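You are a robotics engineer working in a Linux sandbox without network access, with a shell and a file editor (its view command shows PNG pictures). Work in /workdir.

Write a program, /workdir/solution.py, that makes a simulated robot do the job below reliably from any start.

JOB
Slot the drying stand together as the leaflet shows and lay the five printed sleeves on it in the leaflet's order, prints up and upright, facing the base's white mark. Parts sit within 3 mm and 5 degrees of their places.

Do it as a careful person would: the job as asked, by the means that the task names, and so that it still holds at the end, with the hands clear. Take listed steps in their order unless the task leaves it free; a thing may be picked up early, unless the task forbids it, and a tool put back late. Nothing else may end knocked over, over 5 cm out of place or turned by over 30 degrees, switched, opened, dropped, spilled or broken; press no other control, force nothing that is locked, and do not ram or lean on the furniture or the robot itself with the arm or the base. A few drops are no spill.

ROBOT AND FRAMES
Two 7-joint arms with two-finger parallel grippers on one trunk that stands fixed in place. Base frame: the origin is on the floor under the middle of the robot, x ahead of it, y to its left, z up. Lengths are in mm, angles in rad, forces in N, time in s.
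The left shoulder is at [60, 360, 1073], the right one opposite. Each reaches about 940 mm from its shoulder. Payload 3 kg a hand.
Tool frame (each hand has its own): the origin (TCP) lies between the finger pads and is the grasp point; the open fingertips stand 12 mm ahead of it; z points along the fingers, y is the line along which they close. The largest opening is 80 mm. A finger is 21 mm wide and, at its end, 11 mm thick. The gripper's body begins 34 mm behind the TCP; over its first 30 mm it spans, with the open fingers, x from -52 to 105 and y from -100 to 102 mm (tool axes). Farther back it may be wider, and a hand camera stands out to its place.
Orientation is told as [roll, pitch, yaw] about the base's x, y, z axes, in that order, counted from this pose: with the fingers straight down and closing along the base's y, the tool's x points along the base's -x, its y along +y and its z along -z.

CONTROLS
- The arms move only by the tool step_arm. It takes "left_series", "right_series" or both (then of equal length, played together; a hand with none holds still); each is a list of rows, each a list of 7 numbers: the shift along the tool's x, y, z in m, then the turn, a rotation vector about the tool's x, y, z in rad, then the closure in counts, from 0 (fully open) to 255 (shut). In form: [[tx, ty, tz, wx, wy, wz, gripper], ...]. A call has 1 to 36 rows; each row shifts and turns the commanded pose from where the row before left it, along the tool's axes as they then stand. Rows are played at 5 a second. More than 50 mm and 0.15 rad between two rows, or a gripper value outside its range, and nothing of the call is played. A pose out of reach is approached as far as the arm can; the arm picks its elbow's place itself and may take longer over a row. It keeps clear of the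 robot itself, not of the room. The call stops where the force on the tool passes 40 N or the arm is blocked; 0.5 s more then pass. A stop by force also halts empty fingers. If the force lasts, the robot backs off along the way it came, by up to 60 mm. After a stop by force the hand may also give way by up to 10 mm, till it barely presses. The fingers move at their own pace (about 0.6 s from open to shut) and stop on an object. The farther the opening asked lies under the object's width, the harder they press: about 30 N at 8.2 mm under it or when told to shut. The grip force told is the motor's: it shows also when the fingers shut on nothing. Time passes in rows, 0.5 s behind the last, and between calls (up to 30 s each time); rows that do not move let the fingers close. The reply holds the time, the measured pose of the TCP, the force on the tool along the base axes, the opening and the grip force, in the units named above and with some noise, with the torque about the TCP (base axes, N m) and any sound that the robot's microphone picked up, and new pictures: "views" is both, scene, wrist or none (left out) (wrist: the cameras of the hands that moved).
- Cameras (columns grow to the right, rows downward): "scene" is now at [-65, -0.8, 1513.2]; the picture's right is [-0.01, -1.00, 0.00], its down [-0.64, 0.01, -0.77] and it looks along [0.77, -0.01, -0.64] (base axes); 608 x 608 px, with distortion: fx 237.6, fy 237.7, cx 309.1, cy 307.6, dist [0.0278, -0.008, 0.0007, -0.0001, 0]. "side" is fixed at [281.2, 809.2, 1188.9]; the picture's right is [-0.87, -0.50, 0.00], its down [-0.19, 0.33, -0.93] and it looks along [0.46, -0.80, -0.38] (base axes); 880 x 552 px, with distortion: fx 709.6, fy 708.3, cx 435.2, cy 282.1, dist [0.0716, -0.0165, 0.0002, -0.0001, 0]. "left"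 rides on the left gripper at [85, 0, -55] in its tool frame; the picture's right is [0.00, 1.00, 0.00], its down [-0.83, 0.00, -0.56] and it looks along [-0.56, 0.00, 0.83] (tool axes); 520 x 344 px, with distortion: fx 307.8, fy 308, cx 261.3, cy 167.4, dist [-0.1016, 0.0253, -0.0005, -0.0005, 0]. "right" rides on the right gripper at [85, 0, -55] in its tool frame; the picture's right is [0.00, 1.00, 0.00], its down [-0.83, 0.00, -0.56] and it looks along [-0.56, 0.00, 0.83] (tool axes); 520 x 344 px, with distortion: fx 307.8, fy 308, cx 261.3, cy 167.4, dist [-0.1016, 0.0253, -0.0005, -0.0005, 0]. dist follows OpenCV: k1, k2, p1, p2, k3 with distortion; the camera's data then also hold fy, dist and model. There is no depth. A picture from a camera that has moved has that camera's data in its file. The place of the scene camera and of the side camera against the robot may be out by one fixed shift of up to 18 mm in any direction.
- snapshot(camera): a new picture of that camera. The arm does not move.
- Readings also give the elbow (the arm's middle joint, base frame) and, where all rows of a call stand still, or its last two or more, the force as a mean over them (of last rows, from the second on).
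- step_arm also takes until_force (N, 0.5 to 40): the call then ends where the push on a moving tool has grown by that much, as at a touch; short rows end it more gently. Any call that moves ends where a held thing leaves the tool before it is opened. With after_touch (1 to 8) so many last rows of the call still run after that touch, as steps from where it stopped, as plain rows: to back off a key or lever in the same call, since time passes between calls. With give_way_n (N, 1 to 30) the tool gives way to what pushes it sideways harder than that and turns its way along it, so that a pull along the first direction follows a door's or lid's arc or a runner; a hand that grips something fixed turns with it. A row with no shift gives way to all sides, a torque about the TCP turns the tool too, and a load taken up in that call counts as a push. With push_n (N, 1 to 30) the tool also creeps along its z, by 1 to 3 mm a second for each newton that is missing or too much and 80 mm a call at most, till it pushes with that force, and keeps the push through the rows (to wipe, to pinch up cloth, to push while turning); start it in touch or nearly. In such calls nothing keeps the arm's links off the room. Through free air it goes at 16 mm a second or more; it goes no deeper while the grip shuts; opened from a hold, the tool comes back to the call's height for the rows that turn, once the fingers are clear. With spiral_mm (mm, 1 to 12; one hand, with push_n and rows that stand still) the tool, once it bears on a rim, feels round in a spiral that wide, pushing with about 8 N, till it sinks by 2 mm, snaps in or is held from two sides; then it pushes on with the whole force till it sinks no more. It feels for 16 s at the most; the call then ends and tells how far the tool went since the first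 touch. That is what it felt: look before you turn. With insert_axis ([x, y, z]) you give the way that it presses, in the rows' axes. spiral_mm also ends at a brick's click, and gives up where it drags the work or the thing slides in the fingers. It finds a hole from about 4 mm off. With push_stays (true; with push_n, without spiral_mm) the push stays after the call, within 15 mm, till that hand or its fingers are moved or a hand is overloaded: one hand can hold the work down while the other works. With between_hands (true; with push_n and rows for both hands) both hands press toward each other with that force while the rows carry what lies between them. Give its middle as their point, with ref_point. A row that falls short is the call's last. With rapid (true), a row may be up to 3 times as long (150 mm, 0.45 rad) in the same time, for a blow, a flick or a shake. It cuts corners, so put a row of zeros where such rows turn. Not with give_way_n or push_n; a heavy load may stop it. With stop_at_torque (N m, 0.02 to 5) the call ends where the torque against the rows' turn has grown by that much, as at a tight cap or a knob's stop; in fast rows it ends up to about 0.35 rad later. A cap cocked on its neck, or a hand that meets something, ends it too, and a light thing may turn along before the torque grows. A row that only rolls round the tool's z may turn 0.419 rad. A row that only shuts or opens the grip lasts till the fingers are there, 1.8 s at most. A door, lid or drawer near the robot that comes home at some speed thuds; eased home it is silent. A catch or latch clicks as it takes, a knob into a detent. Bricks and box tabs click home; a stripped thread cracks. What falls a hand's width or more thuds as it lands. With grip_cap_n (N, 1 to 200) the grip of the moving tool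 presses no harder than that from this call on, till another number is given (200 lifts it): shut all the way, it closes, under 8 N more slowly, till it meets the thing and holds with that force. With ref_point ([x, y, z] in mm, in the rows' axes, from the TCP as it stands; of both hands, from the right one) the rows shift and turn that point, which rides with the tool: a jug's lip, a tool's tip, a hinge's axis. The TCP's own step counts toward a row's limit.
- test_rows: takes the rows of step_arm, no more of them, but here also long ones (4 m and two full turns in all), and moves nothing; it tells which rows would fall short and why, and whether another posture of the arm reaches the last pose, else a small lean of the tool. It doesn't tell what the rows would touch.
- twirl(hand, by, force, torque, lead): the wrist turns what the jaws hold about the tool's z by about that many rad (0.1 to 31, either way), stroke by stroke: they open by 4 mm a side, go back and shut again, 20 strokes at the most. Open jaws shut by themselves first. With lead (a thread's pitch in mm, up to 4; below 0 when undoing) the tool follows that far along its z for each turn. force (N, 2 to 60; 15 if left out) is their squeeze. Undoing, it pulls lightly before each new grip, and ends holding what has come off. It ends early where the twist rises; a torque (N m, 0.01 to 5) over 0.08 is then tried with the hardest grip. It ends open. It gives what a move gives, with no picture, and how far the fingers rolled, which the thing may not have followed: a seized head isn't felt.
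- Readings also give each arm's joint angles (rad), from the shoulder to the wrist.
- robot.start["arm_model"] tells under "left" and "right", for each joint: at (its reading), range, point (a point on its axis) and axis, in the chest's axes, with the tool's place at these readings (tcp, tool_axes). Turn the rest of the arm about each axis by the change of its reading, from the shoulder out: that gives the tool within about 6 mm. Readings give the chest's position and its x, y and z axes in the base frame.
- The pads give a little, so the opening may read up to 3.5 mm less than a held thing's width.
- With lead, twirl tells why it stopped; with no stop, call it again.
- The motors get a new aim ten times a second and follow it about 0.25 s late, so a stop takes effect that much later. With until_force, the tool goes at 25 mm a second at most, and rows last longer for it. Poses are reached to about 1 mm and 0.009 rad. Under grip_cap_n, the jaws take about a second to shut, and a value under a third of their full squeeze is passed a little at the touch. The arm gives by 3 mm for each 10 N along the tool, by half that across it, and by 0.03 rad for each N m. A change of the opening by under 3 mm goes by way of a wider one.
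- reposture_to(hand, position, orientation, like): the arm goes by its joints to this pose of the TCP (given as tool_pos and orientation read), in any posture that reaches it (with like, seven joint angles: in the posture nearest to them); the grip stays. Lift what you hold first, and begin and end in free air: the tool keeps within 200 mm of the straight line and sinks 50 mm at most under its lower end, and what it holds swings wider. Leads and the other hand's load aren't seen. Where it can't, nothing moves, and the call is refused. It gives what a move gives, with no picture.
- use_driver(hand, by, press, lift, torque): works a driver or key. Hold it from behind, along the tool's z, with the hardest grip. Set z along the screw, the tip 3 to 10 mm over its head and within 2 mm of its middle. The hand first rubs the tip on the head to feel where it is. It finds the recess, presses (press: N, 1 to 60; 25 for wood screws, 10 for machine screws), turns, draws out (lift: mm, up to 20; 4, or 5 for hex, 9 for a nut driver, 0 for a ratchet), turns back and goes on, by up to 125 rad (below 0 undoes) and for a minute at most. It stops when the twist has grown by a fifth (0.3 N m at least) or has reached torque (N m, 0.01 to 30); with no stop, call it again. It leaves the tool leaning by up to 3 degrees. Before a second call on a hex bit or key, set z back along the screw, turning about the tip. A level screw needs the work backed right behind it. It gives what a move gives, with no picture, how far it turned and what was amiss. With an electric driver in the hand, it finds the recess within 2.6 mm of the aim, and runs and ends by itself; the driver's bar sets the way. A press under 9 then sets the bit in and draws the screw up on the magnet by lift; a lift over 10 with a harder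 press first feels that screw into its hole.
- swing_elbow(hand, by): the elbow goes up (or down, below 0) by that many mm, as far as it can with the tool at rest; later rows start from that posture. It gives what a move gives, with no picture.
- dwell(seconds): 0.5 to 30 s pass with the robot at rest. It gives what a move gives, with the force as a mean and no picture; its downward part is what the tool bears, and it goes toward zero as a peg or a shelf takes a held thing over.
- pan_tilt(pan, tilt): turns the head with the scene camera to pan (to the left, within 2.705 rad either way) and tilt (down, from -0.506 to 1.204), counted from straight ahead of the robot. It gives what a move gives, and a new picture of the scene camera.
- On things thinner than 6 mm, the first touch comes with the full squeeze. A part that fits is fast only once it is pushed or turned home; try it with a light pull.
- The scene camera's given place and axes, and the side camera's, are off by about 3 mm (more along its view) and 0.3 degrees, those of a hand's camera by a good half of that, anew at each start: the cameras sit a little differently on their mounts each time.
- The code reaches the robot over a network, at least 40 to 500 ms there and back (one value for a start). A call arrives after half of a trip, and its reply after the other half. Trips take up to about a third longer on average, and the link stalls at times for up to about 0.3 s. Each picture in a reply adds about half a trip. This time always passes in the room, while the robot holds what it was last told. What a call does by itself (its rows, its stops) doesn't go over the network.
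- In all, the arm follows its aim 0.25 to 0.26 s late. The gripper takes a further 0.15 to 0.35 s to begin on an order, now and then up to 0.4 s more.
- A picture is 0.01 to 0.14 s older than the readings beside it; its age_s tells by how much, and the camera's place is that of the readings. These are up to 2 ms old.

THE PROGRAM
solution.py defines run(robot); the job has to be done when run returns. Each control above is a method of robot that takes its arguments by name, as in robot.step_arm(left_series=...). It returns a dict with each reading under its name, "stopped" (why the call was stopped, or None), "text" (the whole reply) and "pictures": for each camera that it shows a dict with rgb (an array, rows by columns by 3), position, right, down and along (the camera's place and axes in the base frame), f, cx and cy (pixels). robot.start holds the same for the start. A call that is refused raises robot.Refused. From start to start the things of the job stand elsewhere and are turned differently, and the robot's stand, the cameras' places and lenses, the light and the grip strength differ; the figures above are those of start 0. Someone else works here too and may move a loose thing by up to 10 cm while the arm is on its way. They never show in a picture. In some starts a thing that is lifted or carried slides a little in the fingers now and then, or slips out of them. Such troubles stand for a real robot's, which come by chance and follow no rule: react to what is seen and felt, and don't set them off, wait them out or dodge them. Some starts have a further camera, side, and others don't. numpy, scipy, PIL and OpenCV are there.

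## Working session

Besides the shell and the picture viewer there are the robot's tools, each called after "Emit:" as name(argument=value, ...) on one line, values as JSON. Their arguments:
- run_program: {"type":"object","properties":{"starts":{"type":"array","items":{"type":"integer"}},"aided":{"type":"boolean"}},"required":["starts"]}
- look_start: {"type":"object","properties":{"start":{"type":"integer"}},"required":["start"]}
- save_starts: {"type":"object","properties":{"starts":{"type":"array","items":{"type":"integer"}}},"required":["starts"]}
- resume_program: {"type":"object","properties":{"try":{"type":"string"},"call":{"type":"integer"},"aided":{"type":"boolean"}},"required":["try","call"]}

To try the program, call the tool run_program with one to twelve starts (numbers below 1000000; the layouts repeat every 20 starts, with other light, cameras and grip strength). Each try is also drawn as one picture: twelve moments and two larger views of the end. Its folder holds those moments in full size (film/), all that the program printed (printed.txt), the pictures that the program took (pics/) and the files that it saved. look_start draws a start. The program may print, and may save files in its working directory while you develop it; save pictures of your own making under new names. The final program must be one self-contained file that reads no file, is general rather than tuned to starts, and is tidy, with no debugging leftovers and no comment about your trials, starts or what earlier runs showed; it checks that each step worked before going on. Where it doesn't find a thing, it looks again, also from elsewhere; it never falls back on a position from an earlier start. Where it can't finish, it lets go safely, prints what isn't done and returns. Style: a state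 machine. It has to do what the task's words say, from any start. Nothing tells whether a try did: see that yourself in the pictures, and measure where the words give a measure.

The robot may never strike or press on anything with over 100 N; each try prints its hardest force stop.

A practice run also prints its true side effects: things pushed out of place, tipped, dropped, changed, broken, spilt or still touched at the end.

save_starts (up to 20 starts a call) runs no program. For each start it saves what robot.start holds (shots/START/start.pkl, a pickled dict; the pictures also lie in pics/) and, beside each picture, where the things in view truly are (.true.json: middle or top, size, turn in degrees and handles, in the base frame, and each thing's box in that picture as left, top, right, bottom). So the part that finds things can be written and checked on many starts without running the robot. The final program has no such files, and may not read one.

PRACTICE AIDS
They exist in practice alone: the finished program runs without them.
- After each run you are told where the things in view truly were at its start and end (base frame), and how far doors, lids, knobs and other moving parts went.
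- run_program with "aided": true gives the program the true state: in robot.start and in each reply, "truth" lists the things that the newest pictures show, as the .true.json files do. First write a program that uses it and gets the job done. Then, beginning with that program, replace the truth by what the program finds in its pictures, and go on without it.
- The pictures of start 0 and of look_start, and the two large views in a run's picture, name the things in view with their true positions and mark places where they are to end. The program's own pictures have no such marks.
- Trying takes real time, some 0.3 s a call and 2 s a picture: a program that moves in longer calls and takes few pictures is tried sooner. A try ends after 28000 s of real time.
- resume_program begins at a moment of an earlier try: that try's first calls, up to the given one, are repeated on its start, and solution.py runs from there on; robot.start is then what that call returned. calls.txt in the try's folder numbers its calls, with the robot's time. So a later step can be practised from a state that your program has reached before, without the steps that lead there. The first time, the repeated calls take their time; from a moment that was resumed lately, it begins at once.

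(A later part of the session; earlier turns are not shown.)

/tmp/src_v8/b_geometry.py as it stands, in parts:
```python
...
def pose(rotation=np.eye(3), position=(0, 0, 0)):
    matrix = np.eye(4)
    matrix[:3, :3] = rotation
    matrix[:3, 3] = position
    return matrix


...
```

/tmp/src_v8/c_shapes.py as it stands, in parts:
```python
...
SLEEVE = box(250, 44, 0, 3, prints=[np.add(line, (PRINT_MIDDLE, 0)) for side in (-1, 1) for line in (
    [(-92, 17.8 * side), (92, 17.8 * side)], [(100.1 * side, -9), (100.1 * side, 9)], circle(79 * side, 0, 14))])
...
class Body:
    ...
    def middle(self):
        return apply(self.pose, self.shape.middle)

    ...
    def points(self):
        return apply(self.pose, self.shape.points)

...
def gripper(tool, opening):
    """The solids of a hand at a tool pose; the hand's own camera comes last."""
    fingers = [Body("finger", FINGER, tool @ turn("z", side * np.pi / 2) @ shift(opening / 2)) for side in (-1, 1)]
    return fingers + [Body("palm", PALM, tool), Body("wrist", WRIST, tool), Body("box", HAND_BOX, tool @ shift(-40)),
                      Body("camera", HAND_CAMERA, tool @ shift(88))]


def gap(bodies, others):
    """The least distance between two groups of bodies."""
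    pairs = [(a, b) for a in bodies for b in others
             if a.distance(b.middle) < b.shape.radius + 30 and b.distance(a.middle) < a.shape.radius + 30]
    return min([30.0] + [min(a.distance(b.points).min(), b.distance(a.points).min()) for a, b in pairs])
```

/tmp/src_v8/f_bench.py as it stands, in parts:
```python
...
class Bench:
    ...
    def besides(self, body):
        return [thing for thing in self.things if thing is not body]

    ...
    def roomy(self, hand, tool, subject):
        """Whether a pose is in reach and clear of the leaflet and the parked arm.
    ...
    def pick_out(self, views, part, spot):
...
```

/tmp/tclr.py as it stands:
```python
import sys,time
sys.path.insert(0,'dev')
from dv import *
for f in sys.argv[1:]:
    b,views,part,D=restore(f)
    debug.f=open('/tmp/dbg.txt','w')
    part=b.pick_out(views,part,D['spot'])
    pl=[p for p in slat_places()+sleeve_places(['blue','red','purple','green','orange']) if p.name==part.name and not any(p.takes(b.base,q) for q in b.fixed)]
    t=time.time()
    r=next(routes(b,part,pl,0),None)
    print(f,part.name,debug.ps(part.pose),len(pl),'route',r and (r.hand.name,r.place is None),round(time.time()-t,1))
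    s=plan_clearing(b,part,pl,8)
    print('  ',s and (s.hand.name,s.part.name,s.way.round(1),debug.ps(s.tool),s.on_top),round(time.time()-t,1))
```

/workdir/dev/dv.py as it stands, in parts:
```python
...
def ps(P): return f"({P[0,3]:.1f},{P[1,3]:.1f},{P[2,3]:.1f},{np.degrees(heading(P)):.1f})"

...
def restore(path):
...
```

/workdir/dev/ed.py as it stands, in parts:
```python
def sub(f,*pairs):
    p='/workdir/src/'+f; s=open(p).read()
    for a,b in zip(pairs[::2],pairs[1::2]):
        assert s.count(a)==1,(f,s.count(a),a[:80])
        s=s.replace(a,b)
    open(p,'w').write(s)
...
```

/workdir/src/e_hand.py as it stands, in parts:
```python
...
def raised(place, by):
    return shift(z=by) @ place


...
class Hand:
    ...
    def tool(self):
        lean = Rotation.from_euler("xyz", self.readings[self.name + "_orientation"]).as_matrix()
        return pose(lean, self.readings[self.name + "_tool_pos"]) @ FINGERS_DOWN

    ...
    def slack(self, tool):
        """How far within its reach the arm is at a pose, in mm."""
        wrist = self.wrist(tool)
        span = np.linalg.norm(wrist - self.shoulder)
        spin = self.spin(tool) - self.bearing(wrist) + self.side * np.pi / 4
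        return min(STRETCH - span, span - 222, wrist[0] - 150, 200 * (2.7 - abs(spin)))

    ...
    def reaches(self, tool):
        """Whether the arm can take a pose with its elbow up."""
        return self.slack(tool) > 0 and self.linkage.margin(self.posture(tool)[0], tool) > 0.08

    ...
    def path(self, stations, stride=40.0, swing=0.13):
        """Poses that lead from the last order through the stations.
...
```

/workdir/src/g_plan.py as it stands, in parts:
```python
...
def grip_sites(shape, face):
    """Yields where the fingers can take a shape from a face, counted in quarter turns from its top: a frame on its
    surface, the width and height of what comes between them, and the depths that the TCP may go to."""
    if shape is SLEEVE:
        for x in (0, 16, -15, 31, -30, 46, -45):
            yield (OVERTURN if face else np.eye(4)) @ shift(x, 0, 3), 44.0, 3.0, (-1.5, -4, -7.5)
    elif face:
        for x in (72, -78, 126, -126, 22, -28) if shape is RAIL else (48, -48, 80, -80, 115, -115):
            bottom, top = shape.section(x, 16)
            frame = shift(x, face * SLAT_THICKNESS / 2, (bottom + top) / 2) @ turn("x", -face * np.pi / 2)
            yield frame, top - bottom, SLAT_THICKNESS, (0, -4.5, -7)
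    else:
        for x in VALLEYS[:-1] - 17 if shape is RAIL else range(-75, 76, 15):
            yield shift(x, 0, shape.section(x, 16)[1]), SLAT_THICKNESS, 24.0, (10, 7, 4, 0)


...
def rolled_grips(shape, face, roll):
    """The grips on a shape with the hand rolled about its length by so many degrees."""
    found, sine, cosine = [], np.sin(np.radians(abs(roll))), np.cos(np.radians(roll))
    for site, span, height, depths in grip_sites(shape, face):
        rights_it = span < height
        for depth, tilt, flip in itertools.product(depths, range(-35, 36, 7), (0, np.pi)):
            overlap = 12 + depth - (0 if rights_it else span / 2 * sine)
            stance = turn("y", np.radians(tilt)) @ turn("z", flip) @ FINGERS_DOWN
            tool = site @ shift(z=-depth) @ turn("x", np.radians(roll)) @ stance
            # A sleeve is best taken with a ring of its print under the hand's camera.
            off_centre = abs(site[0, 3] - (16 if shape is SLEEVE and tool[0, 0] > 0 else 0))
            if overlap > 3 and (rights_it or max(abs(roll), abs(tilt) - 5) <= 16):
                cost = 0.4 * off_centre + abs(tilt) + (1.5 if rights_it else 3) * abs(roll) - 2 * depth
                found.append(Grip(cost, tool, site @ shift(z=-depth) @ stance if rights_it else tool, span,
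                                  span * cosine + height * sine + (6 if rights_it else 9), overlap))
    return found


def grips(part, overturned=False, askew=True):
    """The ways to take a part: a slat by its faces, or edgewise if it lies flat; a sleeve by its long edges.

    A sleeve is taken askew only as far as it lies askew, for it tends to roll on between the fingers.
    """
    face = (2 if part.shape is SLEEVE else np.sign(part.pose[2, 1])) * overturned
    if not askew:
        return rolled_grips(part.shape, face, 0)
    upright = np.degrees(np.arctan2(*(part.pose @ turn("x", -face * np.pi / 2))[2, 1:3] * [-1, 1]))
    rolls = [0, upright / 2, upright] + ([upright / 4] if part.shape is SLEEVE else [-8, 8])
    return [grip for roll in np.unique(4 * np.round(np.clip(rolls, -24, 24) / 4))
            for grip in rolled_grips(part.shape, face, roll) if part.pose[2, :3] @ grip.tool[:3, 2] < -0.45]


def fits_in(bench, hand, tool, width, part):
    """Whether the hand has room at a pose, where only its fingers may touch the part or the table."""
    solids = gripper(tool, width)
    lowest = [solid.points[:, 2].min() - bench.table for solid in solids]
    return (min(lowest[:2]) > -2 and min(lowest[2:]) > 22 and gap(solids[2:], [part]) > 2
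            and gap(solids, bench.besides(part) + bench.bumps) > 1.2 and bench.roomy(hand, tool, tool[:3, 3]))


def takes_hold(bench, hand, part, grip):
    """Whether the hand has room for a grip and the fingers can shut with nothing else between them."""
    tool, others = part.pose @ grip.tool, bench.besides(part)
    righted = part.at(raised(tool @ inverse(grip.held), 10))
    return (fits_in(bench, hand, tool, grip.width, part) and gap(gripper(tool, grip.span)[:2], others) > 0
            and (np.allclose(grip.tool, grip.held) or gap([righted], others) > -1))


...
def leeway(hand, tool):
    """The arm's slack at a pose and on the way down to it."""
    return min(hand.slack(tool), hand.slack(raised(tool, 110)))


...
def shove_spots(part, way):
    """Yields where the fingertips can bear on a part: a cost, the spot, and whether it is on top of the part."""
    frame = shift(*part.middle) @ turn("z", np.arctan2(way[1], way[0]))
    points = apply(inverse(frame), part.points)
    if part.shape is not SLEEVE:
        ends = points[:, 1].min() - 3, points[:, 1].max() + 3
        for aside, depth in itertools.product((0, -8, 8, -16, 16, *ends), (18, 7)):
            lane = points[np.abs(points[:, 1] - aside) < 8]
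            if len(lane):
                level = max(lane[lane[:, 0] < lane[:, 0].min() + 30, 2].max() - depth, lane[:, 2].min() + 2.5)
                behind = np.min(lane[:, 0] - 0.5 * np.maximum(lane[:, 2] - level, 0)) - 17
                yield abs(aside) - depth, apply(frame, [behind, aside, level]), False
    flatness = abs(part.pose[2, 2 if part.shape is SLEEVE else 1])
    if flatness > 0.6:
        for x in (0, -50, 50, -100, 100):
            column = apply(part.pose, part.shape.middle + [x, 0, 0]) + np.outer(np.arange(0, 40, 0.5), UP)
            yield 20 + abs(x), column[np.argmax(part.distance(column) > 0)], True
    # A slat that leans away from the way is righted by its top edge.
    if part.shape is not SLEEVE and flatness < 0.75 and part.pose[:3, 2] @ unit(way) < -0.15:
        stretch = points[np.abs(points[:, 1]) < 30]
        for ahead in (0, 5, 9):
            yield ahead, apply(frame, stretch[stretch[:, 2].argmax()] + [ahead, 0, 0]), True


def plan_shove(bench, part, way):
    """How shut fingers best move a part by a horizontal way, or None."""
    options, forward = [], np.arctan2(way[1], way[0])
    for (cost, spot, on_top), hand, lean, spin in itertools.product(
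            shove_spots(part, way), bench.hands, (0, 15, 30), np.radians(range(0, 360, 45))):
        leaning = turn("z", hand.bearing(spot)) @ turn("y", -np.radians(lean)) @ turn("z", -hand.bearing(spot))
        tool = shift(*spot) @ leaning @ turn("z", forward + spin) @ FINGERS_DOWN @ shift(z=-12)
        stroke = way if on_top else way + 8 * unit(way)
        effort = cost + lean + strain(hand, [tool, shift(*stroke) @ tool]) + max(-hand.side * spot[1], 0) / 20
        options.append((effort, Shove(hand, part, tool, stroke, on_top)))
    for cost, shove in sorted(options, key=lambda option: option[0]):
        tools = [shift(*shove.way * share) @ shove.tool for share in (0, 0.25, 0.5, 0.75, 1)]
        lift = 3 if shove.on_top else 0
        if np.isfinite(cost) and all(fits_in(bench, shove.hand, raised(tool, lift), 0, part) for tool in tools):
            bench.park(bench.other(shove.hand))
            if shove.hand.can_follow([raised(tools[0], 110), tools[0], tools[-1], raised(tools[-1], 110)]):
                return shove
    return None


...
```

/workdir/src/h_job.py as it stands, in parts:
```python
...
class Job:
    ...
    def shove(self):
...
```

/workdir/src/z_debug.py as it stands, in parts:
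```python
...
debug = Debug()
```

Emit:
run_program(starts=[164,181,182,183,184,185,186,187], aided=true)

```text
start 164: the program ran to its end; ended at 1015 s after 599 calls; force stops 0; side effects: none; picture: runs/043_start164/film.png
truly, at the start (base frame, mm): stand base middle [671.0, 104.0, 753.0], turned -88.0 degrees; cross bearer middle [677.0, 369.0, 772.0], turned 0.0 degrees; cross bearer middle [677.0, 333.0, 772.0], turned 0.0 degrees; cross bearer middle [677.0, 297.0, 772.0], turned 0.0 degrees; toothed rail middle [676.0, 441.0, 776.0], turned 0.0 degrees; side guard middle [676.0, 512.0, 776.0], turned 0.0 degrees; toothed rail middle [676.0, 405.0, 776.0], turned 0.0 degrees; side guard middle [676.0, 476.0, 776.0], turned 0.0 degrees; orange printed sleeve middle [725.0, -235.0, 759.0], turned -90.0 degrees; green printed sleeve middle [521.0, -235.0, 759.0], turned -90.0 degrees; purple printed sleeve middle [793.0, -235.0, 759.0], turned -90.0 degrees; red printed sleeve middle [657.0, -235.0, 759.0], turned -90.0 degrees; blue printed sleeve middle [589.0, -235.0, 759.0], turned -90.0 degrees; sleeve board middle [657.0, -235.0, 749.0], turned -90.0 degrees
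truly, at the end (base frame, mm): stand base middle [671.0, 104.0, 753.0], turned -88.0 degrees; cross bearer middle [571.0, 99.0, 779.0], turned -88.0 degrees; cross bearer middle [671.0, 104.0, 779.0], turned 92.0 degrees; cross bearer middle [771.0, 108.0, 779.0], turned -88.0 degrees; toothed rail middle [674.0, 34.0, 803.0], turned 3.0 degrees; side guard middle [677.0, -29.0, 803.0], turned -178.0 degrees; toothed rail middle [668.0, 174.0, 803.0], turned 2.0 degrees; side guard middle [665.0, 236.0, 803.0], turned 3.0 degrees; orange printed sleeve middle [575.0, 99.0, 821.0], turned -88.0 degrees; green printed sleeve middle [625.0, 101.0, 821.0], turned -88.0 degrees; purple printed sleeve middle [675.0, 103.0, 821.0], turned -88.0 degrees; red printed sleeve middle [725.0, 106.0, 821.0], turned -88.0 degrees; blue printed sleeve middle [775.0, 107.0, 821.0], turned -88.0 degrees
carry: the bearer has left the fingers
carry: the bearer has left the fingers
carry: the rail has left the fingers
carry: the guard has left the fingers
carry: the purple has left the fingers
carry: the green has left the fingers
all done

start 181: the program ran to its end; ended at 820 s after 508 calls; force stops 0; side effects: none; picture: runs/043_start181/film.png
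truly, at the start (base frame, mm): stand base middle [459.0, 39.0, 753.0], turned -91.0 degrees; cross bearer middle [462.0, 324.0, 772.0], turned 0.0 degrees; cross bearer middle [462.0, 288.0, 772.0], turned 0.0 degrees; cross bearer middle [462.0, 252.0, 772.0], turned 0.0 degrees; toothed rail middle [462.0, 396.0, 776.0], turned 0.0 degrees; side guard middle [462.0, 468.0, 776.0], turned 0.0 degrees; toothed rail middle [462.0, 360.0, 776.0], turned 0.0 degrees; side guard middle [462.0, 432.0, 776.0], turned 0.0 degrees; orange printed sleeve middle [528.0, -263.0, 759.0], turned -90.0 degrees; green printed sleeve middle [324.0, -263.0, 759.0], turned -90.0 degrees; purple printed sleeve middle [596.0, -263.0, 759.0], turned -90.0 degrees; red printed sleeve middle [460.0, -263.0, 759.0], turned -90.0 degrees; blue printed sleeve middle [392.0, -263.0, 759.0], turned -90.0 degrees; slat board middle [462.0, 360.0, 749.0], turned -90.0 degrees; sleeve board middle [460.0, -263.0, 749.0], turned -90.0 degrees; leaflet middle [798.0, 75.0, 873.0], turned -92.0 degrees
truly, at the end (base frame, mm): stand base middle [459.0, 39.0, 753.0], turned -91.0 degrees; cross bearer middle [358.0, 41.0, 779.0], turned -91.0 degrees; cross bearer middle [458.0, 39.0, 779.0], turned -91.0 degrees; cross bearer middle [558.0, 37.0, 779.0], turned -91.0 degrees; toothed rail middle [457.0, -31.0, 803.0], turned -1.0 degrees; side guard middle [456.0, -94.0, 803.0], turned -1.0 degrees; toothed rail middle [460.0, 109.0, 803.0], turned -1.0 degrees; side guard middle [461.0, 172.0, 803.0], turned -1.0 degrees; orange printed sleeve middle [362.0, 41.0, 821.0], turned -91.0 degrees; green printed sleeve middle [412.0, 39.0, 821.0], turned -91.0 degrees; purple printed sleeve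 middle [462.0, 37.0, 821.0], turned -91.0 degrees; red printed sleeve middle [512.0, 37.0, 821.0], turned -91.0 degrees; blue printed sleeve middle [562.0, 35.0, 821.0], turned -91.0 degrees; slat board middle [462.0, 360.0, 749.0], turned -90.0 degrees; sleeve board middle [460.0, -263.0, 749.0], turned -90.0 degrees
carry: the bearer has left the fingers
carry: the green has left the fingers
all done

start 182: the program ran to its end; ended at 976 s after 523 calls; force stops 0; side effects: none; picture: runs/043_start182/film.png
truly, at the start (base frame, mm): stand base middle [503.0, 105.0, 753.0], turned -90.0 degrees; cross bearer middle [522.0, 373.0, 772.0], turned -2.0 degrees; cross bearer middle [521.0, 337.0, 772.0], turned -2.0 degrees; cross bearer middle [519.0, 301.0, 772.0], turned -2.0 degrees; toothed rail middle [525.0, 445.0, 776.0], turned -2.0 degrees; side guard middle [527.0, 517.0, 776.0], turned -2.0 degrees; toothed rail middle [523.0, 409.0, 776.0], turned -2.0 degrees; side guard middle [526.0, 481.0, 776.0], turned -2.0 degrees; orange printed sleeve middle [600.0, -211.0, 759.0], turned -95.0 degrees; green printed sleeve middle [397.0, -193.0, 759.0], turned -95.0 degrees; purple printed sleeve middle [668.0, -217.0, 759.0], turned -95.0 degrees; red printed sleeve middle [532.0, -205.0, 759.0], turned -95.0 degrees; blue printed sleeve middle [465.0, -199.0, 759.0], turned -95.0 degrees; sleeve board middle [532.0, -205.0, 749.0], turned -95.0 degrees; slat board middle [523.0, 409.0, 749.0], turned -92.0 degrees; leaflet middle [840.0, 79.0, 873.0], turned -88.0 degrees
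truly, at the end (base frame, mm): stand base middle [503.0, 105.0, 753.0], turned -90.0 degrees; cross bearer middle [403.0, 104.0, 779.0], turned -90.0 degrees; cross bearer middle [503.0, 104.0, 779.0], turned -90.0 degrees; cross bearer middle [603.0, 105.0, 779.0], turned -90.0 degrees; toothed rail middle [502.0, 174.0, 803.0], turned 0.0 degrees; side guard middle [504.0, -28.0, 803.0], turned 0.0 degrees; toothed rail middle [503.0, 35.0, 803.0], turned 0.0 degrees; side guard middle [502.0, 238.0, 803.0], turned 0.0 degrees; orange printed sleeve middle [406.0, 104.0, 821.0], turned -90.0 degrees; green printed sleeve middle [456.0, 104.0, 821.0], turned -90.0 degrees; purple printed sleeve middle [506.0, 104.0, 821.0], turned -90.0 degrees; red printed sleeve middle [556.0, 104.0, 821.0], turned -90.0 degrees; blue printed sleeve middle [606.0, 105.0, 821.0], turned -90.0 degrees; slat board middle [523.0, 409.0, 749.0], turned -92.0 degrees; sleeve board middle [532.0, -205.0, 749.0], turned -95.0 degrees
carry: the rail has left the fingers
carry: the rail has left the fingers
carry: the red has left the fingers
all done

start 183: the program ran to its end; ended at 570 s after 252 calls; force stops 0; side effects: none; picture: runs/043_start183/film.png
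truly, at the start (base frame, mm): stand base middle [598.0, -50.0, 753.0], turned -91.0 degrees; cross bearer middle [621.0, 224.0, 772.0], turned 0.0 degrees; cross bearer middle [621.0, 188.0, 772.0], turned 0.0 degrees; cross bearer middle [620.0, 152.0, 772.0], turned 0.0 degrees; toothed rail middle [621.0, 296.0, 776.0], turned 0.0 degrees; side guard middle [621.0, 368.0, 776.0], turned 0.0 degrees; toothed rail middle [621.0, 260.0, 776.0], turned 0.0 degrees; side guard middle [621.0, 332.0, 776.0], turned 0.0 degrees; orange printed sleeve middle [682.0, -378.0, 759.0], turned -87.0 degrees; green printed sleeve middle [478.0, -390.0, 759.0], turned -87.0 degrees; purple printed sleeve middle [750.0, -374.0, 759.0], turned -87.0 degrees; red printed sleeve middle [614.0, -382.0, 759.0], turned -87.0 degrees; blue printed sleeve middle [546.0, -386.0, 759.0], turned -87.0 degrees; slat board middle [621.0, 260.0, 749.0], turned -90.0 degrees; sleeve board middle [614.0, -382.0, 749.0], turned -87.0 degrees; leaflet middle [928.0, -23.0, 873.0], turned -92.0 degrees
truly, at the end (base frame, mm): stand base middle [598.0, -50.0, 753.0], turned -91.0 degrees; cross bearer middle [621.0, 224.0, 772.0], turned 0.0 degrees; cross bearer middle [621.0, 191.0, 772.0], turned 0.0 degrees; cross bearer middle [684.0, 166.0, 771.0], turned -1.0 degrees; toothed rail middle [621.0, 296.0, 776.0], turned 0.0 degrees; side guard middle [621.0, 368.0, 776.0], turned 0.0 degrees; toothed rail middle [621.0, 260.0, 776.0], turned 0.0 degrees; side guard middle [621.0, 332.0, 776.0], turned 0.0 degrees; orange printed sleeve middle [682.0, -378.0, 759.0], turned -87.0 degrees; green printed sleeve middle [478.0, -390.0, 759.0], turned -87.0 degrees; purple printed sleeve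 middle [750.0, -374.0, 759.0], turned -87.0 degrees; red printed sleeve middle [614.0, -382.0, 759.0], turned -87.0 degrees; blue printed sleeve middle [546.0, -386.0, 759.0], turned -87.0 degrees; sleeve board middle [614.0, -382.0, 749.0], turned -87.0 degrees
carry: the bearer has left the fingers
shove: the bearer has to be moved
shove: the bearer has to be moved
shove: the bearer has to be moved
shove: the bearer has to be moved
shove: the bearer has to be moved
shove: the bearer has to be moved
shove: the bearer has to be moved
plan: the bearer cannot be taken to its place
plan: the bearer cannot be taken to its place
plan: the bearer cannot be taken to its place
plan: the bearer cannot be taken to its place
too many setbacks in a row
not done: bearer, bearer, bearer, rail, rail, guard, guard, blue, red, purple, green, orange

start 184: the program ran to its end; ended at 1000 s after 559 calls; force stops 0; side effects: none; picture: runs/043_start184/film.png
truly, at the start (base frame, mm): stand base middle [671.0, 104.0, 753.0], turned -88.0 degrees; cross bearer middle [676.0, 369.0, 772.0], turned 0.0 degrees; cross bearer middle [677.0, 333.0, 772.0], turned 0.0 degrees; cross bearer middle [677.0, 297.0, 772.0], turned 0.0 degrees; toothed rail middle [676.0, 441.0, 776.0], turned 0.0 degrees; side guard middle [675.0, 513.0, 776.0], turned 0.0 degrees; toothed rail middle [676.0, 405.0, 776.0], turned 0.0 degrees; side guard middle [676.0, 477.0, 776.0], turned 0.0 degrees; orange printed sleeve middle [725.0, -235.0, 759.0], turned -90.0 degrees; green printed sleeve middle [521.0, -235.0, 759.0], turned -90.0 degrees; purple printed sleeve middle [793.0, -235.0, 759.0], turned -90.0 degrees; red printed sleeve middle [657.0, -235.0, 759.0],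 turned -90.0 degrees; blue printed sleeve middle [589.0, -235.0, 759.0], turned -90.0 degrees; sleeve board middle [657.0, -235.0, 749.0], turned -90.0 degrees; slat board middle [676.0, 405.0, 749.0], turned -90.0 degrees
truly, at the end (base frame, mm): stand base middle [671.0, 104.0, 753.0], turned -88.0 degrees; cross bearer middle [571.0, 99.0, 779.0], turned -88.0 degrees; cross bearer middle [671.0, 104.0, 779.0], turned -88.0 degrees; cross bearer middle [771.0, 108.0, 779.0], turned -88.0 degrees; toothed rail middle [674.0, 33.0, 803.0], turned 2.0 degrees; side guard middle [677.0, -30.0, 803.0], turned 2.0 degrees; toothed rail middle [668.0, 173.0, 803.0], turned 2.0 degrees; side guard middle [665.0, 236.0, 803.0], turned -178.0 degrees; orange printed sleeve middle [574.0, 99.0, 821.0], turned -88.0 degrees; green printed sleeve middle [624.0, 102.0, 821.0], turned -88.0 degrees; purple printed sleeve middle [674.0, 103.0, 821.0], turned -88.0 degrees; red printed sleeve middle [724.0, 105.0, 821.0], turned -88.0 degrees; blue printed sleeve middle [774.0, 107.0, 821.0], turned -88.0 degrees
carry: the rail has left the fingers
carry: the rail has left the fingers
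shove: the rail has to be moved
shove: the guard has to be moved
carry: the blue has left the fingers
all done

start 185: the program ran to its end; ended at 850 s after 544 calls; force stops 0; side effects: none; picture: runs/043_start185/film.png
truly, at the start (base frame, mm): stand base middle [486.0, 113.0, 753.0], turned -90.0 degrees; cross bearer middle [462.0, 374.0, 772.0], turned 0.0 degrees; cross bearer middle [462.0, 338.0, 772.0], turned 0.0 degrees; cross bearer middle [462.0, 302.0, 772.0], turned 0.0 degrees; toothed rail middle [462.0, 446.0, 776.0], turned 0.0 degrees; side guard middle [462.0, 518.0, 776.0], turned 0.0 degrees; toothed rail middle [462.0, 410.0, 776.0], turned 0.0 degrees; side guard middle [462.0, 482.0, 776.0], turned 0.0 degrees; orange printed sleeve middle [537.0, -221.0, 759.0], turned -88.0 degrees; green printed sleeve middle [333.0, -228.0, 759.0], turned -88.0 degrees; purple printed sleeve middle [605.0, -218.0, 759.0], turned -88.0 degrees; red printed sleeve middle [469.0, -223.0, 759.0], turned -88.0 degrees; blue printed sleeve middle [401.0, -226.0, 759.0], turned -88.0 degrees; slat board middle [462.0, 410.0, 749.0], turned -90.0 degrees; sleeve board middle [469.0, -223.0, 749.0], turned -88.0 degrees; leaflet middle [788.0, 82.0, 873.0], turned -90.0 degrees
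truly, at the end (base frame, mm): stand base middle [486.0, 113.0, 753.0], turned -90.0 degrees; cross bearer middle [387.0, 112.0, 779.0], turned -90.0 degrees; cross bearer middle [487.0, 112.0, 779.0], turned -90.0 degrees; cross bearer middle [587.0, 113.0, 779.0], turned -90.0 degrees; toothed rail middle [487.0, 42.0, 803.0], turned 0.0 degrees; side guard middle [488.0, -21.0, 803.0], turned 0.0 degrees; toothed rail middle [487.0, 182.0, 803.0], turned 0.0 degrees; side guard middle [486.0, 245.0, 803.0], turned 0.0 degrees; orange printed sleeve middle [390.0, 111.0, 821.0], turned -90.0 degrees; green printed sleeve middle [440.0, 111.0, 821.0], turned -90.0 degrees; purple printed sleeve middle [490.0, 111.0, 821.0], turned -90.0 degrees; red printed sleeve middle [540.0, 111.0, 821.0], turned -90.0 degrees; blue printed sleeve middle [590.0, 111.0, 821.0], turned -90.0 degrees; slat board middle [462.0, 410.0, 749.0], turned -90.0 degrees; sleeve board middle [469.0, -223.0, 749.0], turned -88.0 degrees
carry: the bearer has left the fingers
carry: the guard has left the fingers
carry: the green has left the fingers
all done

start 186: the program ran to its end; ended at 1844 s after 907 calls; force stops 0; side effects: none; picture: runs/043_start186/film.png
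truly, at the start (base frame, mm): stand base middle [687.0, -1.0, 753.0], turned -92.0 degrees; cross bearer middle [672.0, 277.0, 772.0], turned 3.0 degrees; cross bearer middle [674.0, 241.0, 772.0], turned 3.0 degrees; cross bearer middle [676.0, 205.0, 772.0], turned 3.0 degrees; toothed rail middle [667.0, 349.0, 776.0], turned 3.0 degrees; side guard middle [663.0, 421.0, 776.0], turned 3.0 degrees; toothed rail middle [669.0, 313.0, 776.0], turned 3.0 degrees; side guard middle [665.0, 385.0, 776.0], turned 3.0 degrees; orange printed sleeve middle [722.0, -339.0, 759.0], turned -92.0 degrees; green printed sleeve middle [518.0, -333.0, 759.0], turned -92.0 degrees; purple printed sleeve middle [790.0, -341.0, 759.0], turned -92.0 degrees; red printed sleeve middle [654.0, -337.0, 759.0], turned -92.0 degrees; blue printed sleeve middle [586.0, -335.0, 759.0], turned -92.0 degrees; sleeve board middle [654.0, -337.0, 749.0], turned -92.0 degrees; slat board middle [669.0, 313.0, 749.0], turned -87.0 degrees
truly, at the end (base frame, mm): stand base middle [687.0, -1.0, 753.0], turned -92.0 degrees; cross bearer middle [587.0, 3.0, 779.0], turned -93.0 degrees; cross bearer middle [687.0, -1.0, 779.0], turned -93.0 degrees; cross bearer middle [787.0, -6.0, 779.0], turned -93.0 degrees; toothed rail middle [684.0, -71.0, 803.0], turned -2.0 degrees; side guard middle [681.0, -134.0, 803.0], turned 177.0 degrees; toothed rail middle [691.0, 69.0, 803.0], turned -2.0 degrees; side guard middle [693.0, 132.0, 803.0], turned -3.0 degrees; orange printed sleeve middle [591.0, 3.0, 821.0], turned -93.0 degrees; green printed sleeve middle [641.0, 0.0, 821.0], turned -93.0 degrees; purple printed sleeve middle [690.0, -2.0, 821.0], turned -93.0 degrees; red printed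 sleeve middle [740.0, -5.0, 821.0], turned -93.0 degrees; blue printed sleeve middle [790.0, -6.0, 821.0], turned -93.0 degrees
carry: the bearer has left the fingers
shove: the bearer has to be moved
shove: the bearer has to be moved
shove: the bearer has to be moved
shove: the bearer has to be moved
shove: the bearer has to be moved
carry: the bearer has left the fingers
shove: the bearer has to be moved
shove: the bearer has to be moved
shove: the rail has to be moved
shove: the rail has to be moved
carry: the guard has left the fingers
carry: the blue has left the fingers
carry: the blue has left the fingers
carry: the red has left the fingers
carry: the purple has left the fingers
all done

start 187: the program ran to its end; ended at 1561 s after 770 calls; force stops 0; side effects: none; picture: runs/043_start187/film.png
truly, at the start (base frame, mm): stand base middle [589.0, -63.0, 753.0], turned -91.0 degrees; cross bearer middle [578.0, 227.0, 772.0], turned 1.0 degrees; cross bearer middle [579.0, 191.0, 772.0], turned 1.0 degrees; cross bearer middle [579.0, 155.0, 772.0], turned 1.0 degrees; toothed rail middle [577.0, 299.0, 776.0], turned 1.0 degrees; side guard middle [576.0, 370.0, 776.0], turned 1.0 degrees; toothed rail middle [578.0, 263.0, 776.0], turned 1.0 degrees; side guard middle [577.0, 335.0, 776.0], turned 1.0 degrees; orange printed sleeve middle [632.0, -363.0, 759.0], turned -89.0 degrees; green printed sleeve middle [428.0, -365.0, 759.0], turned -89.0 degrees; purple printed sleeve middle [700.0, -362.0, 759.0], turned -89.0 degrees; red printed sleeve middle [564.0, -364.0, 759.0], turned -89.0 degrees; blue printed sleeve middle [496.0, -365.0, 759.0], turned -89.0 degrees; sleeve board middle [564.0, -364.0, 749.0], turned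 -89.0 degrees; slat board middle [578.0, 263.0, 749.0], turned -89.0 degrees; leaflet middle [911.0, -31.0, 873.0], turned -85.0 degrees
truly, at the end (base frame, mm): stand base middle [589.0, -64.0, 753.0], turned -91.0 degrees; cross bearer middle [489.0, -62.0, 779.0], turned 89.0 degrees; cross bearer middle [589.0, -64.0, 779.0], turned -91.0 degrees; cross bearer middle [689.0, -66.0, 779.0], turned -91.0 degrees; toothed rail middle [588.0, -134.0, 803.0], turned -1.0 degrees; side guard middle [588.0, -197.0, 803.0], turned -1.0 degrees; toothed rail middle [590.0, 5.0, 803.0], turned -1.0 degrees; side guard middle [591.0, 69.0, 803.0], turned -1.0 degrees; orange printed sleeve middle [493.0, -63.0, 821.0], turned -91.0 degrees; green printed sleeve middle [543.0, -64.0, 821.0], turned -91.0 degrees; purple printed sleeve middle [593.0, -65.0, 821.0], turned -91.0 degrees; red printed sleeve middle [643.0, -66.0, 821.0], turned -91.0 degrees; blue printed sleeve middle [693.0, -66.0, 821.0], turned -91.0 degrees; sleeve board middle [564.0, -364.0, 749.0], turned -89.0 degrees; slat board middle [578.0, 262.0, 749.0], turned -89.0 degrees
carry: the bearer has left the fingers
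shove: the bearer has to be moved
shove: the bearer has to be moved
pick: the fingers have met something beside the bearer
shove: the bearer has to be moved
carry: the guard has left the fingers
pick: the fingers have met something beside the guard
pick: the fingers have met something beside the guard
carry: the blue has left the fingers
carry: the red has left the fingers
carry: the purple has left the fingers
carry: the orange has left the fingers
all done
```

```bash
cd /workdir; grep -v "best_fit\|truth\|NEW" runs/043_start183/log.txt | awk '/INJECT/{f=1} f' | grep -i "setback\|shove \|sought\|INJECT\|until_force': 4\|push_n\|plan \|refit" | cut -c1-170 | sed -n '1,62p'; ls runs/043_start183 | grep "seek.jpg"
```

```text
   INJECT bearer 1 15
   SETBACK carry: the bearer has left the fingers
   sought bearer (624.8,147.7,757.8|179.8,52.8) 0.9 752
   refit bearer [-0.17 -0.31 0.09|-8.88 -0.10 0.09] 0.82
PLAN bearer call=94 t=168.3 wall=137
   plan bearer left  grip [75.   0.  43.5] [[0.99, -0.05, -0.11], [-0.12, -0.4, -0.91]] 24 slack [95, 80]
SHOVE bearer call=96 t=168.3 wall=158
   shove left bearer [-103.     0.3   -0. ] (704.5,141.7,769.9|134.8,180.0) False
   SETBACK shove: the bearer has to be moved
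     #101 left n=21 to [601.7 142.3 781.9] err [-0.8  0.5  0.3] [ 0.08 -0.08  0.  ] F[-0.4, 0.1, 0.2] open 0.1 g20.3 {'until_force': 4}   
   sought bearer (621.4,147.9,757.3|179.8,52.5) 0.88 991
   refit bearer [0.50 -0.44 -0.36|-0.66 0.01 -0.02] 0.83
PLAN bearer call=115 t=220.4 wall=197
SHOVE bearer call=116 t=220.4 wall=222
   shove left bearer [ -0.1 -30.    0. ] (621.4,166.7,789.8|134.8,180.0) True
   SETBACK shove: the bearer has to be moved
     #120 left n=11 to [620.7 137.9 800.9] err [  0.    0.7 -18.6] [ 0.  0. -0.] F[-0.3, -0.3, -0.1] open 0.0 g20.5 {'push_n': 4, 'insert_axis': [1.2250161906435284e-16, 
   sought bearer (621.0,147.7,757.5|179.8,52.7) 0.91 1136
   refit bearer [-0.81 -0.37 0.31|-0.29 0.03 -0.00] 0.86
PLAN bearer call=134 t=271.3 wall=250
SHOVE bearer call=135 t=271.3 wall=261
   shove left bearer [58.  -0.2 -0. ] (447.0,167.2,777.6|89.8,180.0) False
   SETBACK shove: the bearer has to be moved
     #139 left n=12 to [505.7 167.4 777.1] err [ 0.2 -0.1 -0.2] [-0.07  0.07  0.08] F[-0.6, 0.6, 0.2] open 0.0 g20.3 {'until_force': 4}   
   sought bearer (674.9,147.6,757.7|179.8,52.5) 0.89 1167
   refit bearer [0.27 0.19 0.23|0.29 -0.03 -0.01] 0.87
PLAN bearer call=156 t=327.3 wall=297
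SHOVE bearer call=157 t=327.3 wall=314
   shove left bearer [ -0.1 -30.    0. ] (675.0,166.5,790.2|134.8,180.0) True
   SETBACK shove: the bearer has to be moved
     #161 left n=11 to [675.4 136.8 800. ] err [ -0.2   0.8 -18.2] [0. 0. 0.] F[0.1, -0.8, 0.1] open 0.0 g20.4 {'push_n': 4, 'insert_axis': [0.000999999833333464, -6.9441
   sought bearer (674.9,147.5,757.5|179.8,52.9) 0.88 1060
   refit bearer [0.01 0.34 -0.27|0.22 0.05 0.03] 0.83
PLAN bearer call=176 t=379.7 wall=349
SHOVE bearer call=177 t=379.7 wall=362
   shove left bearer [-58.    0.2   0. ] (754.6,141.5,769.2|134.8,180.0) False
   SETBACK shove: the bearer has to be moved
     #184 left n=12 to [697.9 142.  773.6] err [31.7 -1.   1.4] [-0.04 -0.2  -0.  ] F[-0.4, -1.2, 1.6] open 0.0 g20.2 {'until_force': 4} stopped in row 7 (left hand): the
   sought bearer (658.6,147.9,759.4|-1.3,52.8) 0.88 1127
   refit bearer [-0.34 0.19 0.26|0.24 0.00 0.04] 0.86
   refit bearer [-0.03 -0.56 0.46|-0.32 -0.01 -0.02] 0.84
PLAN bearer call=199 t=432.6 wall=402
   plan bearer left pass grip [-80.   -4.5  29.5] [[-0.99, 0.12, -0.02], [0.12, 0.98, -0.14]] 46 slack [183, 124]
SHOVE bearer call=201 t=432.6 wall=419
   shove left bearer [ -0.7 -30.    0. ] (660.5,166.7,791.8|133.7,180.0) True
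   SETBACK shove: the bearer has to be moved
     #205 left n=10 to [660.1 137.2 801.5] err [  0.6   0.1 -16.4] [ 0.  0. -0.] F[0.9, 0.8, 0.5] open 0.0 g18.2 {'push_n': 4, 'insert_axis': [-0.00199999866666681, 0.001
   sought bearer (658.8,147.9,758.8|178.8,53.0) 0.9 1135
   refit bearer [-0.26 0.12 -0.25|-0.01 0.04 -0.01] 0.85
   refit bearer [-0.12 0.10 -0.27|-0.14 0.04 0.00] 0.85
PLAN bearer call=218 t=477.0 wall=448
SHOVE bearer call=219 t=477.0 wall=461
   shove left bearer [38.  -0.8 -0. ] (488.3,170.3,792.6|178.8,180.0) False
   SETBACK shove: the bearer has to be moved
     #223 left n=8 to [526.7 169.7 792.7] err [-0.4 -0.2 -0. ] [ 0.07  0.1  -0.01] F[0.3, 0.3, 0.2] open 0.0 g20.1 {'until_force': 4}   
   sought bearer (682.7,147.5,756.5|-1.2,52.8) 0.88 1098
   refit bearer [0.07 0.07 -0.23|0.04 -0.04 0.00] 0.83
   refit bearer [0.07 -0.00 -0.23|-0.05 -0.01 0.03] 0.87
PLAN bearer call=239 t=525.7 wall=494
   SETBACK plan: the bearer cannot be taken to its place
PLAN bearer call=242 t=543.8 wall=502
   SETBACK plan: the bearer cannot be taken to its place
d0094_seek.jpg
d0115_seek.jpg
d0134_seek.jpg
d0156_seek.jpg
d0176_seek.jpg
d0199_seek.jpg
d0218_seek.jpg
d0239_seek.jpg
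```

```bash
cd /workdir; cat > /tmp/twhy.py <<'E'
import sys,time,collections
sys.path.insert(0,'dev')
from dv import *
for f in sys.argv[1:]:
    b,views,part,D=restore(f)
    debug.f=open('/tmp/dbg.txt','w')
    part=b.pick_out(views,part,D['spot'])
    print(f,debug.ps(part.pose),[(p.name,debug.ps(p.pose)) for p in b.loose if p is not part and p.shape is not SLEEVE][:2])
    h=b.hands[0]
    for ov in (False,True):
        C=collections.Counter(); G=grips(part,overturned=ov)
        for g in G:
            if abs(g.tool[0,3])<70 or (part.pose@g.tool)[0,3]<part.middle[0]: continue
            t=part.pose@g.tool; sol=gripper(t,g.width)
            lowest=[s.points[:,2].min()-b.table for s in sol]; oth=b.besides(part)
            why=('slack' if h.slack(t)<=0 else 'leeway' if leeway(h,t)<=0 else 'lowf' if min(lowest[:2])<=-2 else 'lowp' if min(lowest[2:])<=22 else 'fgap' if gap(sol[:2],oth)<=1.2 else 'pgap' if gap(sol[2:],oth)<=1.2 else 'self' if gap(sol[2:],[part])<=2 else 'reach' if not h.reaches(t) else 'roomy' if not b.roomy(h,t,t[:3,3]) else 'hold' if not takes_hold(b,h,part,g) else 'ok')
            C[(abs(round(g.tool[0,3])),round(np.degrees(np.arcsin(t[1,2]))/6)*6,why)]+=1
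        print(ov,len(G),sorted(C.items()))
E
python3 /tmp/twhy.py runs/043_start183/d0156_seek.pkl;  for s in 186 187; do grep -v "best_fit\|truth\|NEW" runs/043_start$s/log.txt | awk '/INJECT/{f=1} f' | grep -i "shove left\|shove right\|sought\|INJECT\|^PICK\|met some" | cut -c1-100 | sed -n '1,30p'; echo; done
```

```text
runs/043_start183/d0156_seek.pkl (674.9,147.6,757.7|179.8,52.5) [('guard', '(621.3,331.1,747.9|-0.2,0.4)'), ('guard', '(621.4,367.2,747.8|-0.2,0.3)')]
False 3520 [((75, -60, 'lowp'), 40), ((75, -54, 'lowp'), 40), ((75, -48, 'lowp'), 32), ((75, -42, 'lowp'), 72), ((75, -42, 'slack'), 16), ((75, -36, 'lowp'), 16), ((75, -36, 'slack'), 16), ((75, -30, 'fgap'), 18), ((75, -30, 'lowp'), 22), ((75, -24, 'lowp'), 32), ((75, -24, 'slack'), 16)]
True 588 [((80, 30, 'fgap'), 2), ((80, 30, 'lowp'), 18), ((80, 30, 'slack'), 8), ((80, 36, 'lowp'), 24), ((80, 36, 'slack'), 18), ((80, 42, 'lowp'), 8), ((80, 42, 'slack'), 8), ((80, 48, 'lowp'), 8), ((80, 48, 'slack'), 4), ((115, 30, 'lowp'), 14), ((115, 30, 'pgap'), 1), ((115, 30, 'roomy'), 1), ((115, 30, 'slack'), 12), ((115, 36, 'lowp'), 18), ((115, 36, 'slack'), 24), ((115, 42, 'lowp'), 8), ((115, 42, 'slack'), 8), ((115, 48, 'lowp'), 2), ((115, 48, 'slack'), 10)]
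   INJECT bearer 1 15
   sought bearer (677.3,201.3,758.1|-176.5,53.0) 0.88 737
   shove left bearer [-57.9  -3.6  -0. ] (757.3,200.5,770.2|138.5,180.0) False
   sought bearer (675.1,201.2,758.1|3.5,52.6) 0.85 1098
   shove left bearer [  1.8 -29.9   0. ] (674.0,220.0,790.5|138.5,180.0) True
   sought bearer (675.3,200.9,757.9|3.5,53.0) 0.88 1142
   shove left bearer [37.9  2.3  0. ] (500.4,209.3,777.6|93.5,180.0) False
   sought bearer (709.3,203.0,758.2|-176.5,53.0) 0.87 1121
   shove left bearer [-102.8   -6.3   -0. ] (789.3,202.2,770.1|138.5,180.0) False
   sought bearer (693.7,203.3,762.4|2.3,53.1) 0.81 1025
PICK bearer call=184 t=371.7 wall=337
PICK bearer call=201 t=420.0 wall=361
   shove left bearer [  1.8 -29.9   0. ] (645.6,242.3,808.9|138.5,180.0) True
   sought bearer (674.3,241.7,749.1|-176.5,9.3) 0.8 1260
PICK bearer call=256 t=541.7 wall=488
PICK bearer call=280 t=594.7 wall=519
   INJECT bearer 0 15
   sought bearer (671.9,273.0,757.9|-176.5,53.2) 0.87 800
   shove left bearer [-57.9  -3.5  -0. ] (844.3,302.5,778.1|93.5,180.0) False
   sought bearer (617.0,269.8,758.1|3.5,52.7) 0.83 1151
   shove left bearer [  1.8 -29.9   0. ] (615.8,288.6,790.5|138.5,180.0) True
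   sought bearer (616.6,269.8,758.2|3.5,52.9) 0.84 1201
PICK bearer call=351 t=731.6 wall=651
PICK bearer call=370 t=787.5 wall=678
   shove left rail [-37.9  -2.3   0. ] (829.7,326.7,798.9|138.5,180.0) False
   sought rail (669.2,311.9,749.5|3.6,10.1) 0.83 1155
   shove left rail [  1.9 -29.9   0. ] (641.1,317.0,816.4|138.6,180.0) True
   sought rail (669.1,313.7,748.9|3.6,0.2) 0.84 1100
PICK rail call=447 t=940.1 wall=792
PICK rail call=475 t=997.9 wall=822

   INJECT bearer 1 15
   sought bearer (579.4,186.6,757.6|-179.3,52.9) 0.91 729
   shove left bearer [-58.   -0.7  -0. ] (747.6,207.6,788.7|135.7,180.0) False
   sought bearer (528.1,185.9,757.7|-179.3,52.4) 0.87 1117
   shove left bearer [  0.6 -50.   -0. ] (527.9,204.7,790.2|135.7,180.0) True
   sought bearer (528.3,185.9,757.6|-179.3,52.9) 0.91 1193
PICK bearer call=166 t=326.6 wall=303
PICK bearer call=187 t=381.6 wall=332
   SETBACK pick: the fingers have met something beside the bearer
PICK bearer call=205 t=415.4 wall=361
   shove left bearer [  0.4 -30.    0. ] (606.6,229.6,808.2|135.7,180.0) True
   sought bearer (578.6,227.3,748.5|-179.2,9.5) 0.85 1260
PICK bearer call=256 t=532.1 wall=488
PICK rail call=288 t=600.7 wall=528
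PICK rail call=316 t=649.9 wall=565
PICK guard call=342 t=697.9 wall=603
PICK guard call=366 t=743.0 wall=641
   INJECT guard 1 15
   sought guard (573.3,395.2,752.5|3.5,97.4) 0.83 915
PICK guard call=391 t=781.9 wall=675
   SETBACK pick: the fingers have met something beside the guard
   sought guard (573.5,394.9,752.2|3.5,97.5) 0.87 855
PICK guard call=414 t=823.1 wall=707
   SETBACK pick: the fingers have met something beside the guard
   sought guard (573.5,394.8,752.4|3.5,97.6) 0.87 881
PICK guard call=436 t=868.3 wall=752
PICK guard call=454 t=918.9 wall=791
PICK blue call=516 t=1035.5 wall=871
   INJECT blue 2 13
   sought blue (495.2,-362.9,758.1|-89.5,0.9) 0.98 1211
```

```bash
cd /workdir; cp -r src /tmp/src_v9; python3 - <<'E'
import sys; sys.path.insert(0,'dev')
from ed import *
sub('g_plan.py','''SLAT_THICKNESS, (0, -4.5, -7)''','''SLAT_THICKNESS, (4.5, 0, -4.5, -7)''',
'''            if overlap > 3 and (rights_it or max(abs(roll), abs(tilt) - 5) <= 16):
''','''            if overlap > 3 and (rights_it or (overlap <= 12 and abs(tilt) <= 21)):
''',
'''    rolls = [0, upright / 2, upright] + ([upright / 4] if part.shape is SLEEVE else [-8, 8])
    return [grip for roll in np.unique(4 * np.round(np.clip(rolls, -24, 24) / 4))
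            for grip in rolled_grips(part.shape, face, roll) if part.pose[2, :3] @ grip.tool[:3, 2] < -0.45]
''','''    rolls = [0, upright / 2, upright] + ([upright / 4] if part.shape is SLEEVE else [-8, 8, upright * 3 / 4])
    most = 16 if part.shape is SLEEVE else 36 if face else 24
    return [grip for roll in np.unique(4 * np.round(np.clip(rolls, -most, most) / 4))
            for grip in rolled_grips(part.shape, face, roll) if part.pose[2, :3] @ grip.tool[:3, 2] < -0.45]
''',
'''    if flatness > 0.6:
''','''    if flatness > (0.6 if part.shape is SLEEVE else 0.83):
''',
'''        lift = 3 if shove.on_top else 0
        if np.isfinite(cost) and all(fits_in(bench, shove.hand, raised(tool, lift), 0, part) for tool in tools):
''','''        lift = 3 if shove.on_top else 0
        if (np.isfinite(cost) and (shove.on_top or gap(gripper(shove.tool, 0)[:2], [part]) > 1)
                and all(fits_in(bench, shove.hand, raised(tool, lift), 0, part) for tool in tools)):
''')
E
sed -i "s/'route',r and (r.hand.name,r.place is None)/'route',r and (r.hand.name,r.place is None,r.grip.tool[:3,3].round(),(part.pose@r.grip.tool)[:3,2].round(2))/; s/    s=plan_clearing(b,part,pl,8)/    s=None if r else plan_clearing(b,part,pl,8)/" /tmp/tclr.py
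ls runs/043_start186/*seek.pkl | head -3;  ls runs/043_start187/*seek.pkl | head -2; (for f in runs/043_start183/d0094_seek.pkl runs/043_start183/d0156_seek.pkl runs/043_start183/d0239_seek.pkl runs/041_start160/d0152_seek.pkl runs/042_start164/d0259_seek.pkl $(ls runs/043_start186/*seek.pkl | head -1) $(ls runs/043_start187/*seek.pkl | head -1); do python3 /tmp/tclr.py $f & done; wait)
```

```text
runs/043_start186/d0093_seek.pkl
runs/043_start186/d0116_seek.pkl
runs/043_start186/d0136_seek.pkl
runs/043_start187/d0121_seek.pkl
runs/043_start187/d0143_seek.pkl
runs/041_start160/d0152_seek.pkl bearer (763.3,270.6,757.3|0.1,52.7) 1 route None 3.6
   ('left', 'bearer', array([  0.1, -38. ,   0. ]), '(612.2,333.2,783.6|-179.9,180.0)', False) 13.2
runs/043_start186/d0093_seek.pkl bearer (677.3,201.3,758.1|-176.5,53.0) 3 route None 7.4
   ('left', 'bearer', array([-57.9,  -3.6,  -0. ]), '(757.3,200.5,770.2|93.5,180.0)', False) 22.4
runs/043_start187/d0121_seek.pkl bearer (579.4,186.6,757.6|-179.3,52.9) 2 route None 5.3
   ('left', 'bearer', array([-58. ,  -0.7,  -0. ]), '(747.6,207.6,788.7|135.7,180.0)', False) 28.3
runs/043_start183/d0094_seek.pkl bearer (624.8,147.7,757.8|179.8,52.8) 3 route None 6.3
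   ('left', 'bearer', array([-58. ,   0.2,  -0. ]), '(704.5,141.7,769.9|89.8,180.0)', False) 32.4
runs/042_start164/d0259_seek.pkl guard (676.8,473.6,756.5|0.5,42.8) 2 route None 16.7
   ('left', 'guard', array([-0.3, 38. , -0. ]), '(676.9,454.0,773.4|90.5,180.0)', False) 38.1
runs/043_start183/d0239_seek.pkl bearer (682.7,147.5,756.5|-1.2,52.8) 3 route None 7.3
   None 24.7
runs/043_start183/d0156_seek.pkl bearer (674.9,147.6,757.7|179.8,52.5) 3 route None 8.8
   None 38.1
```

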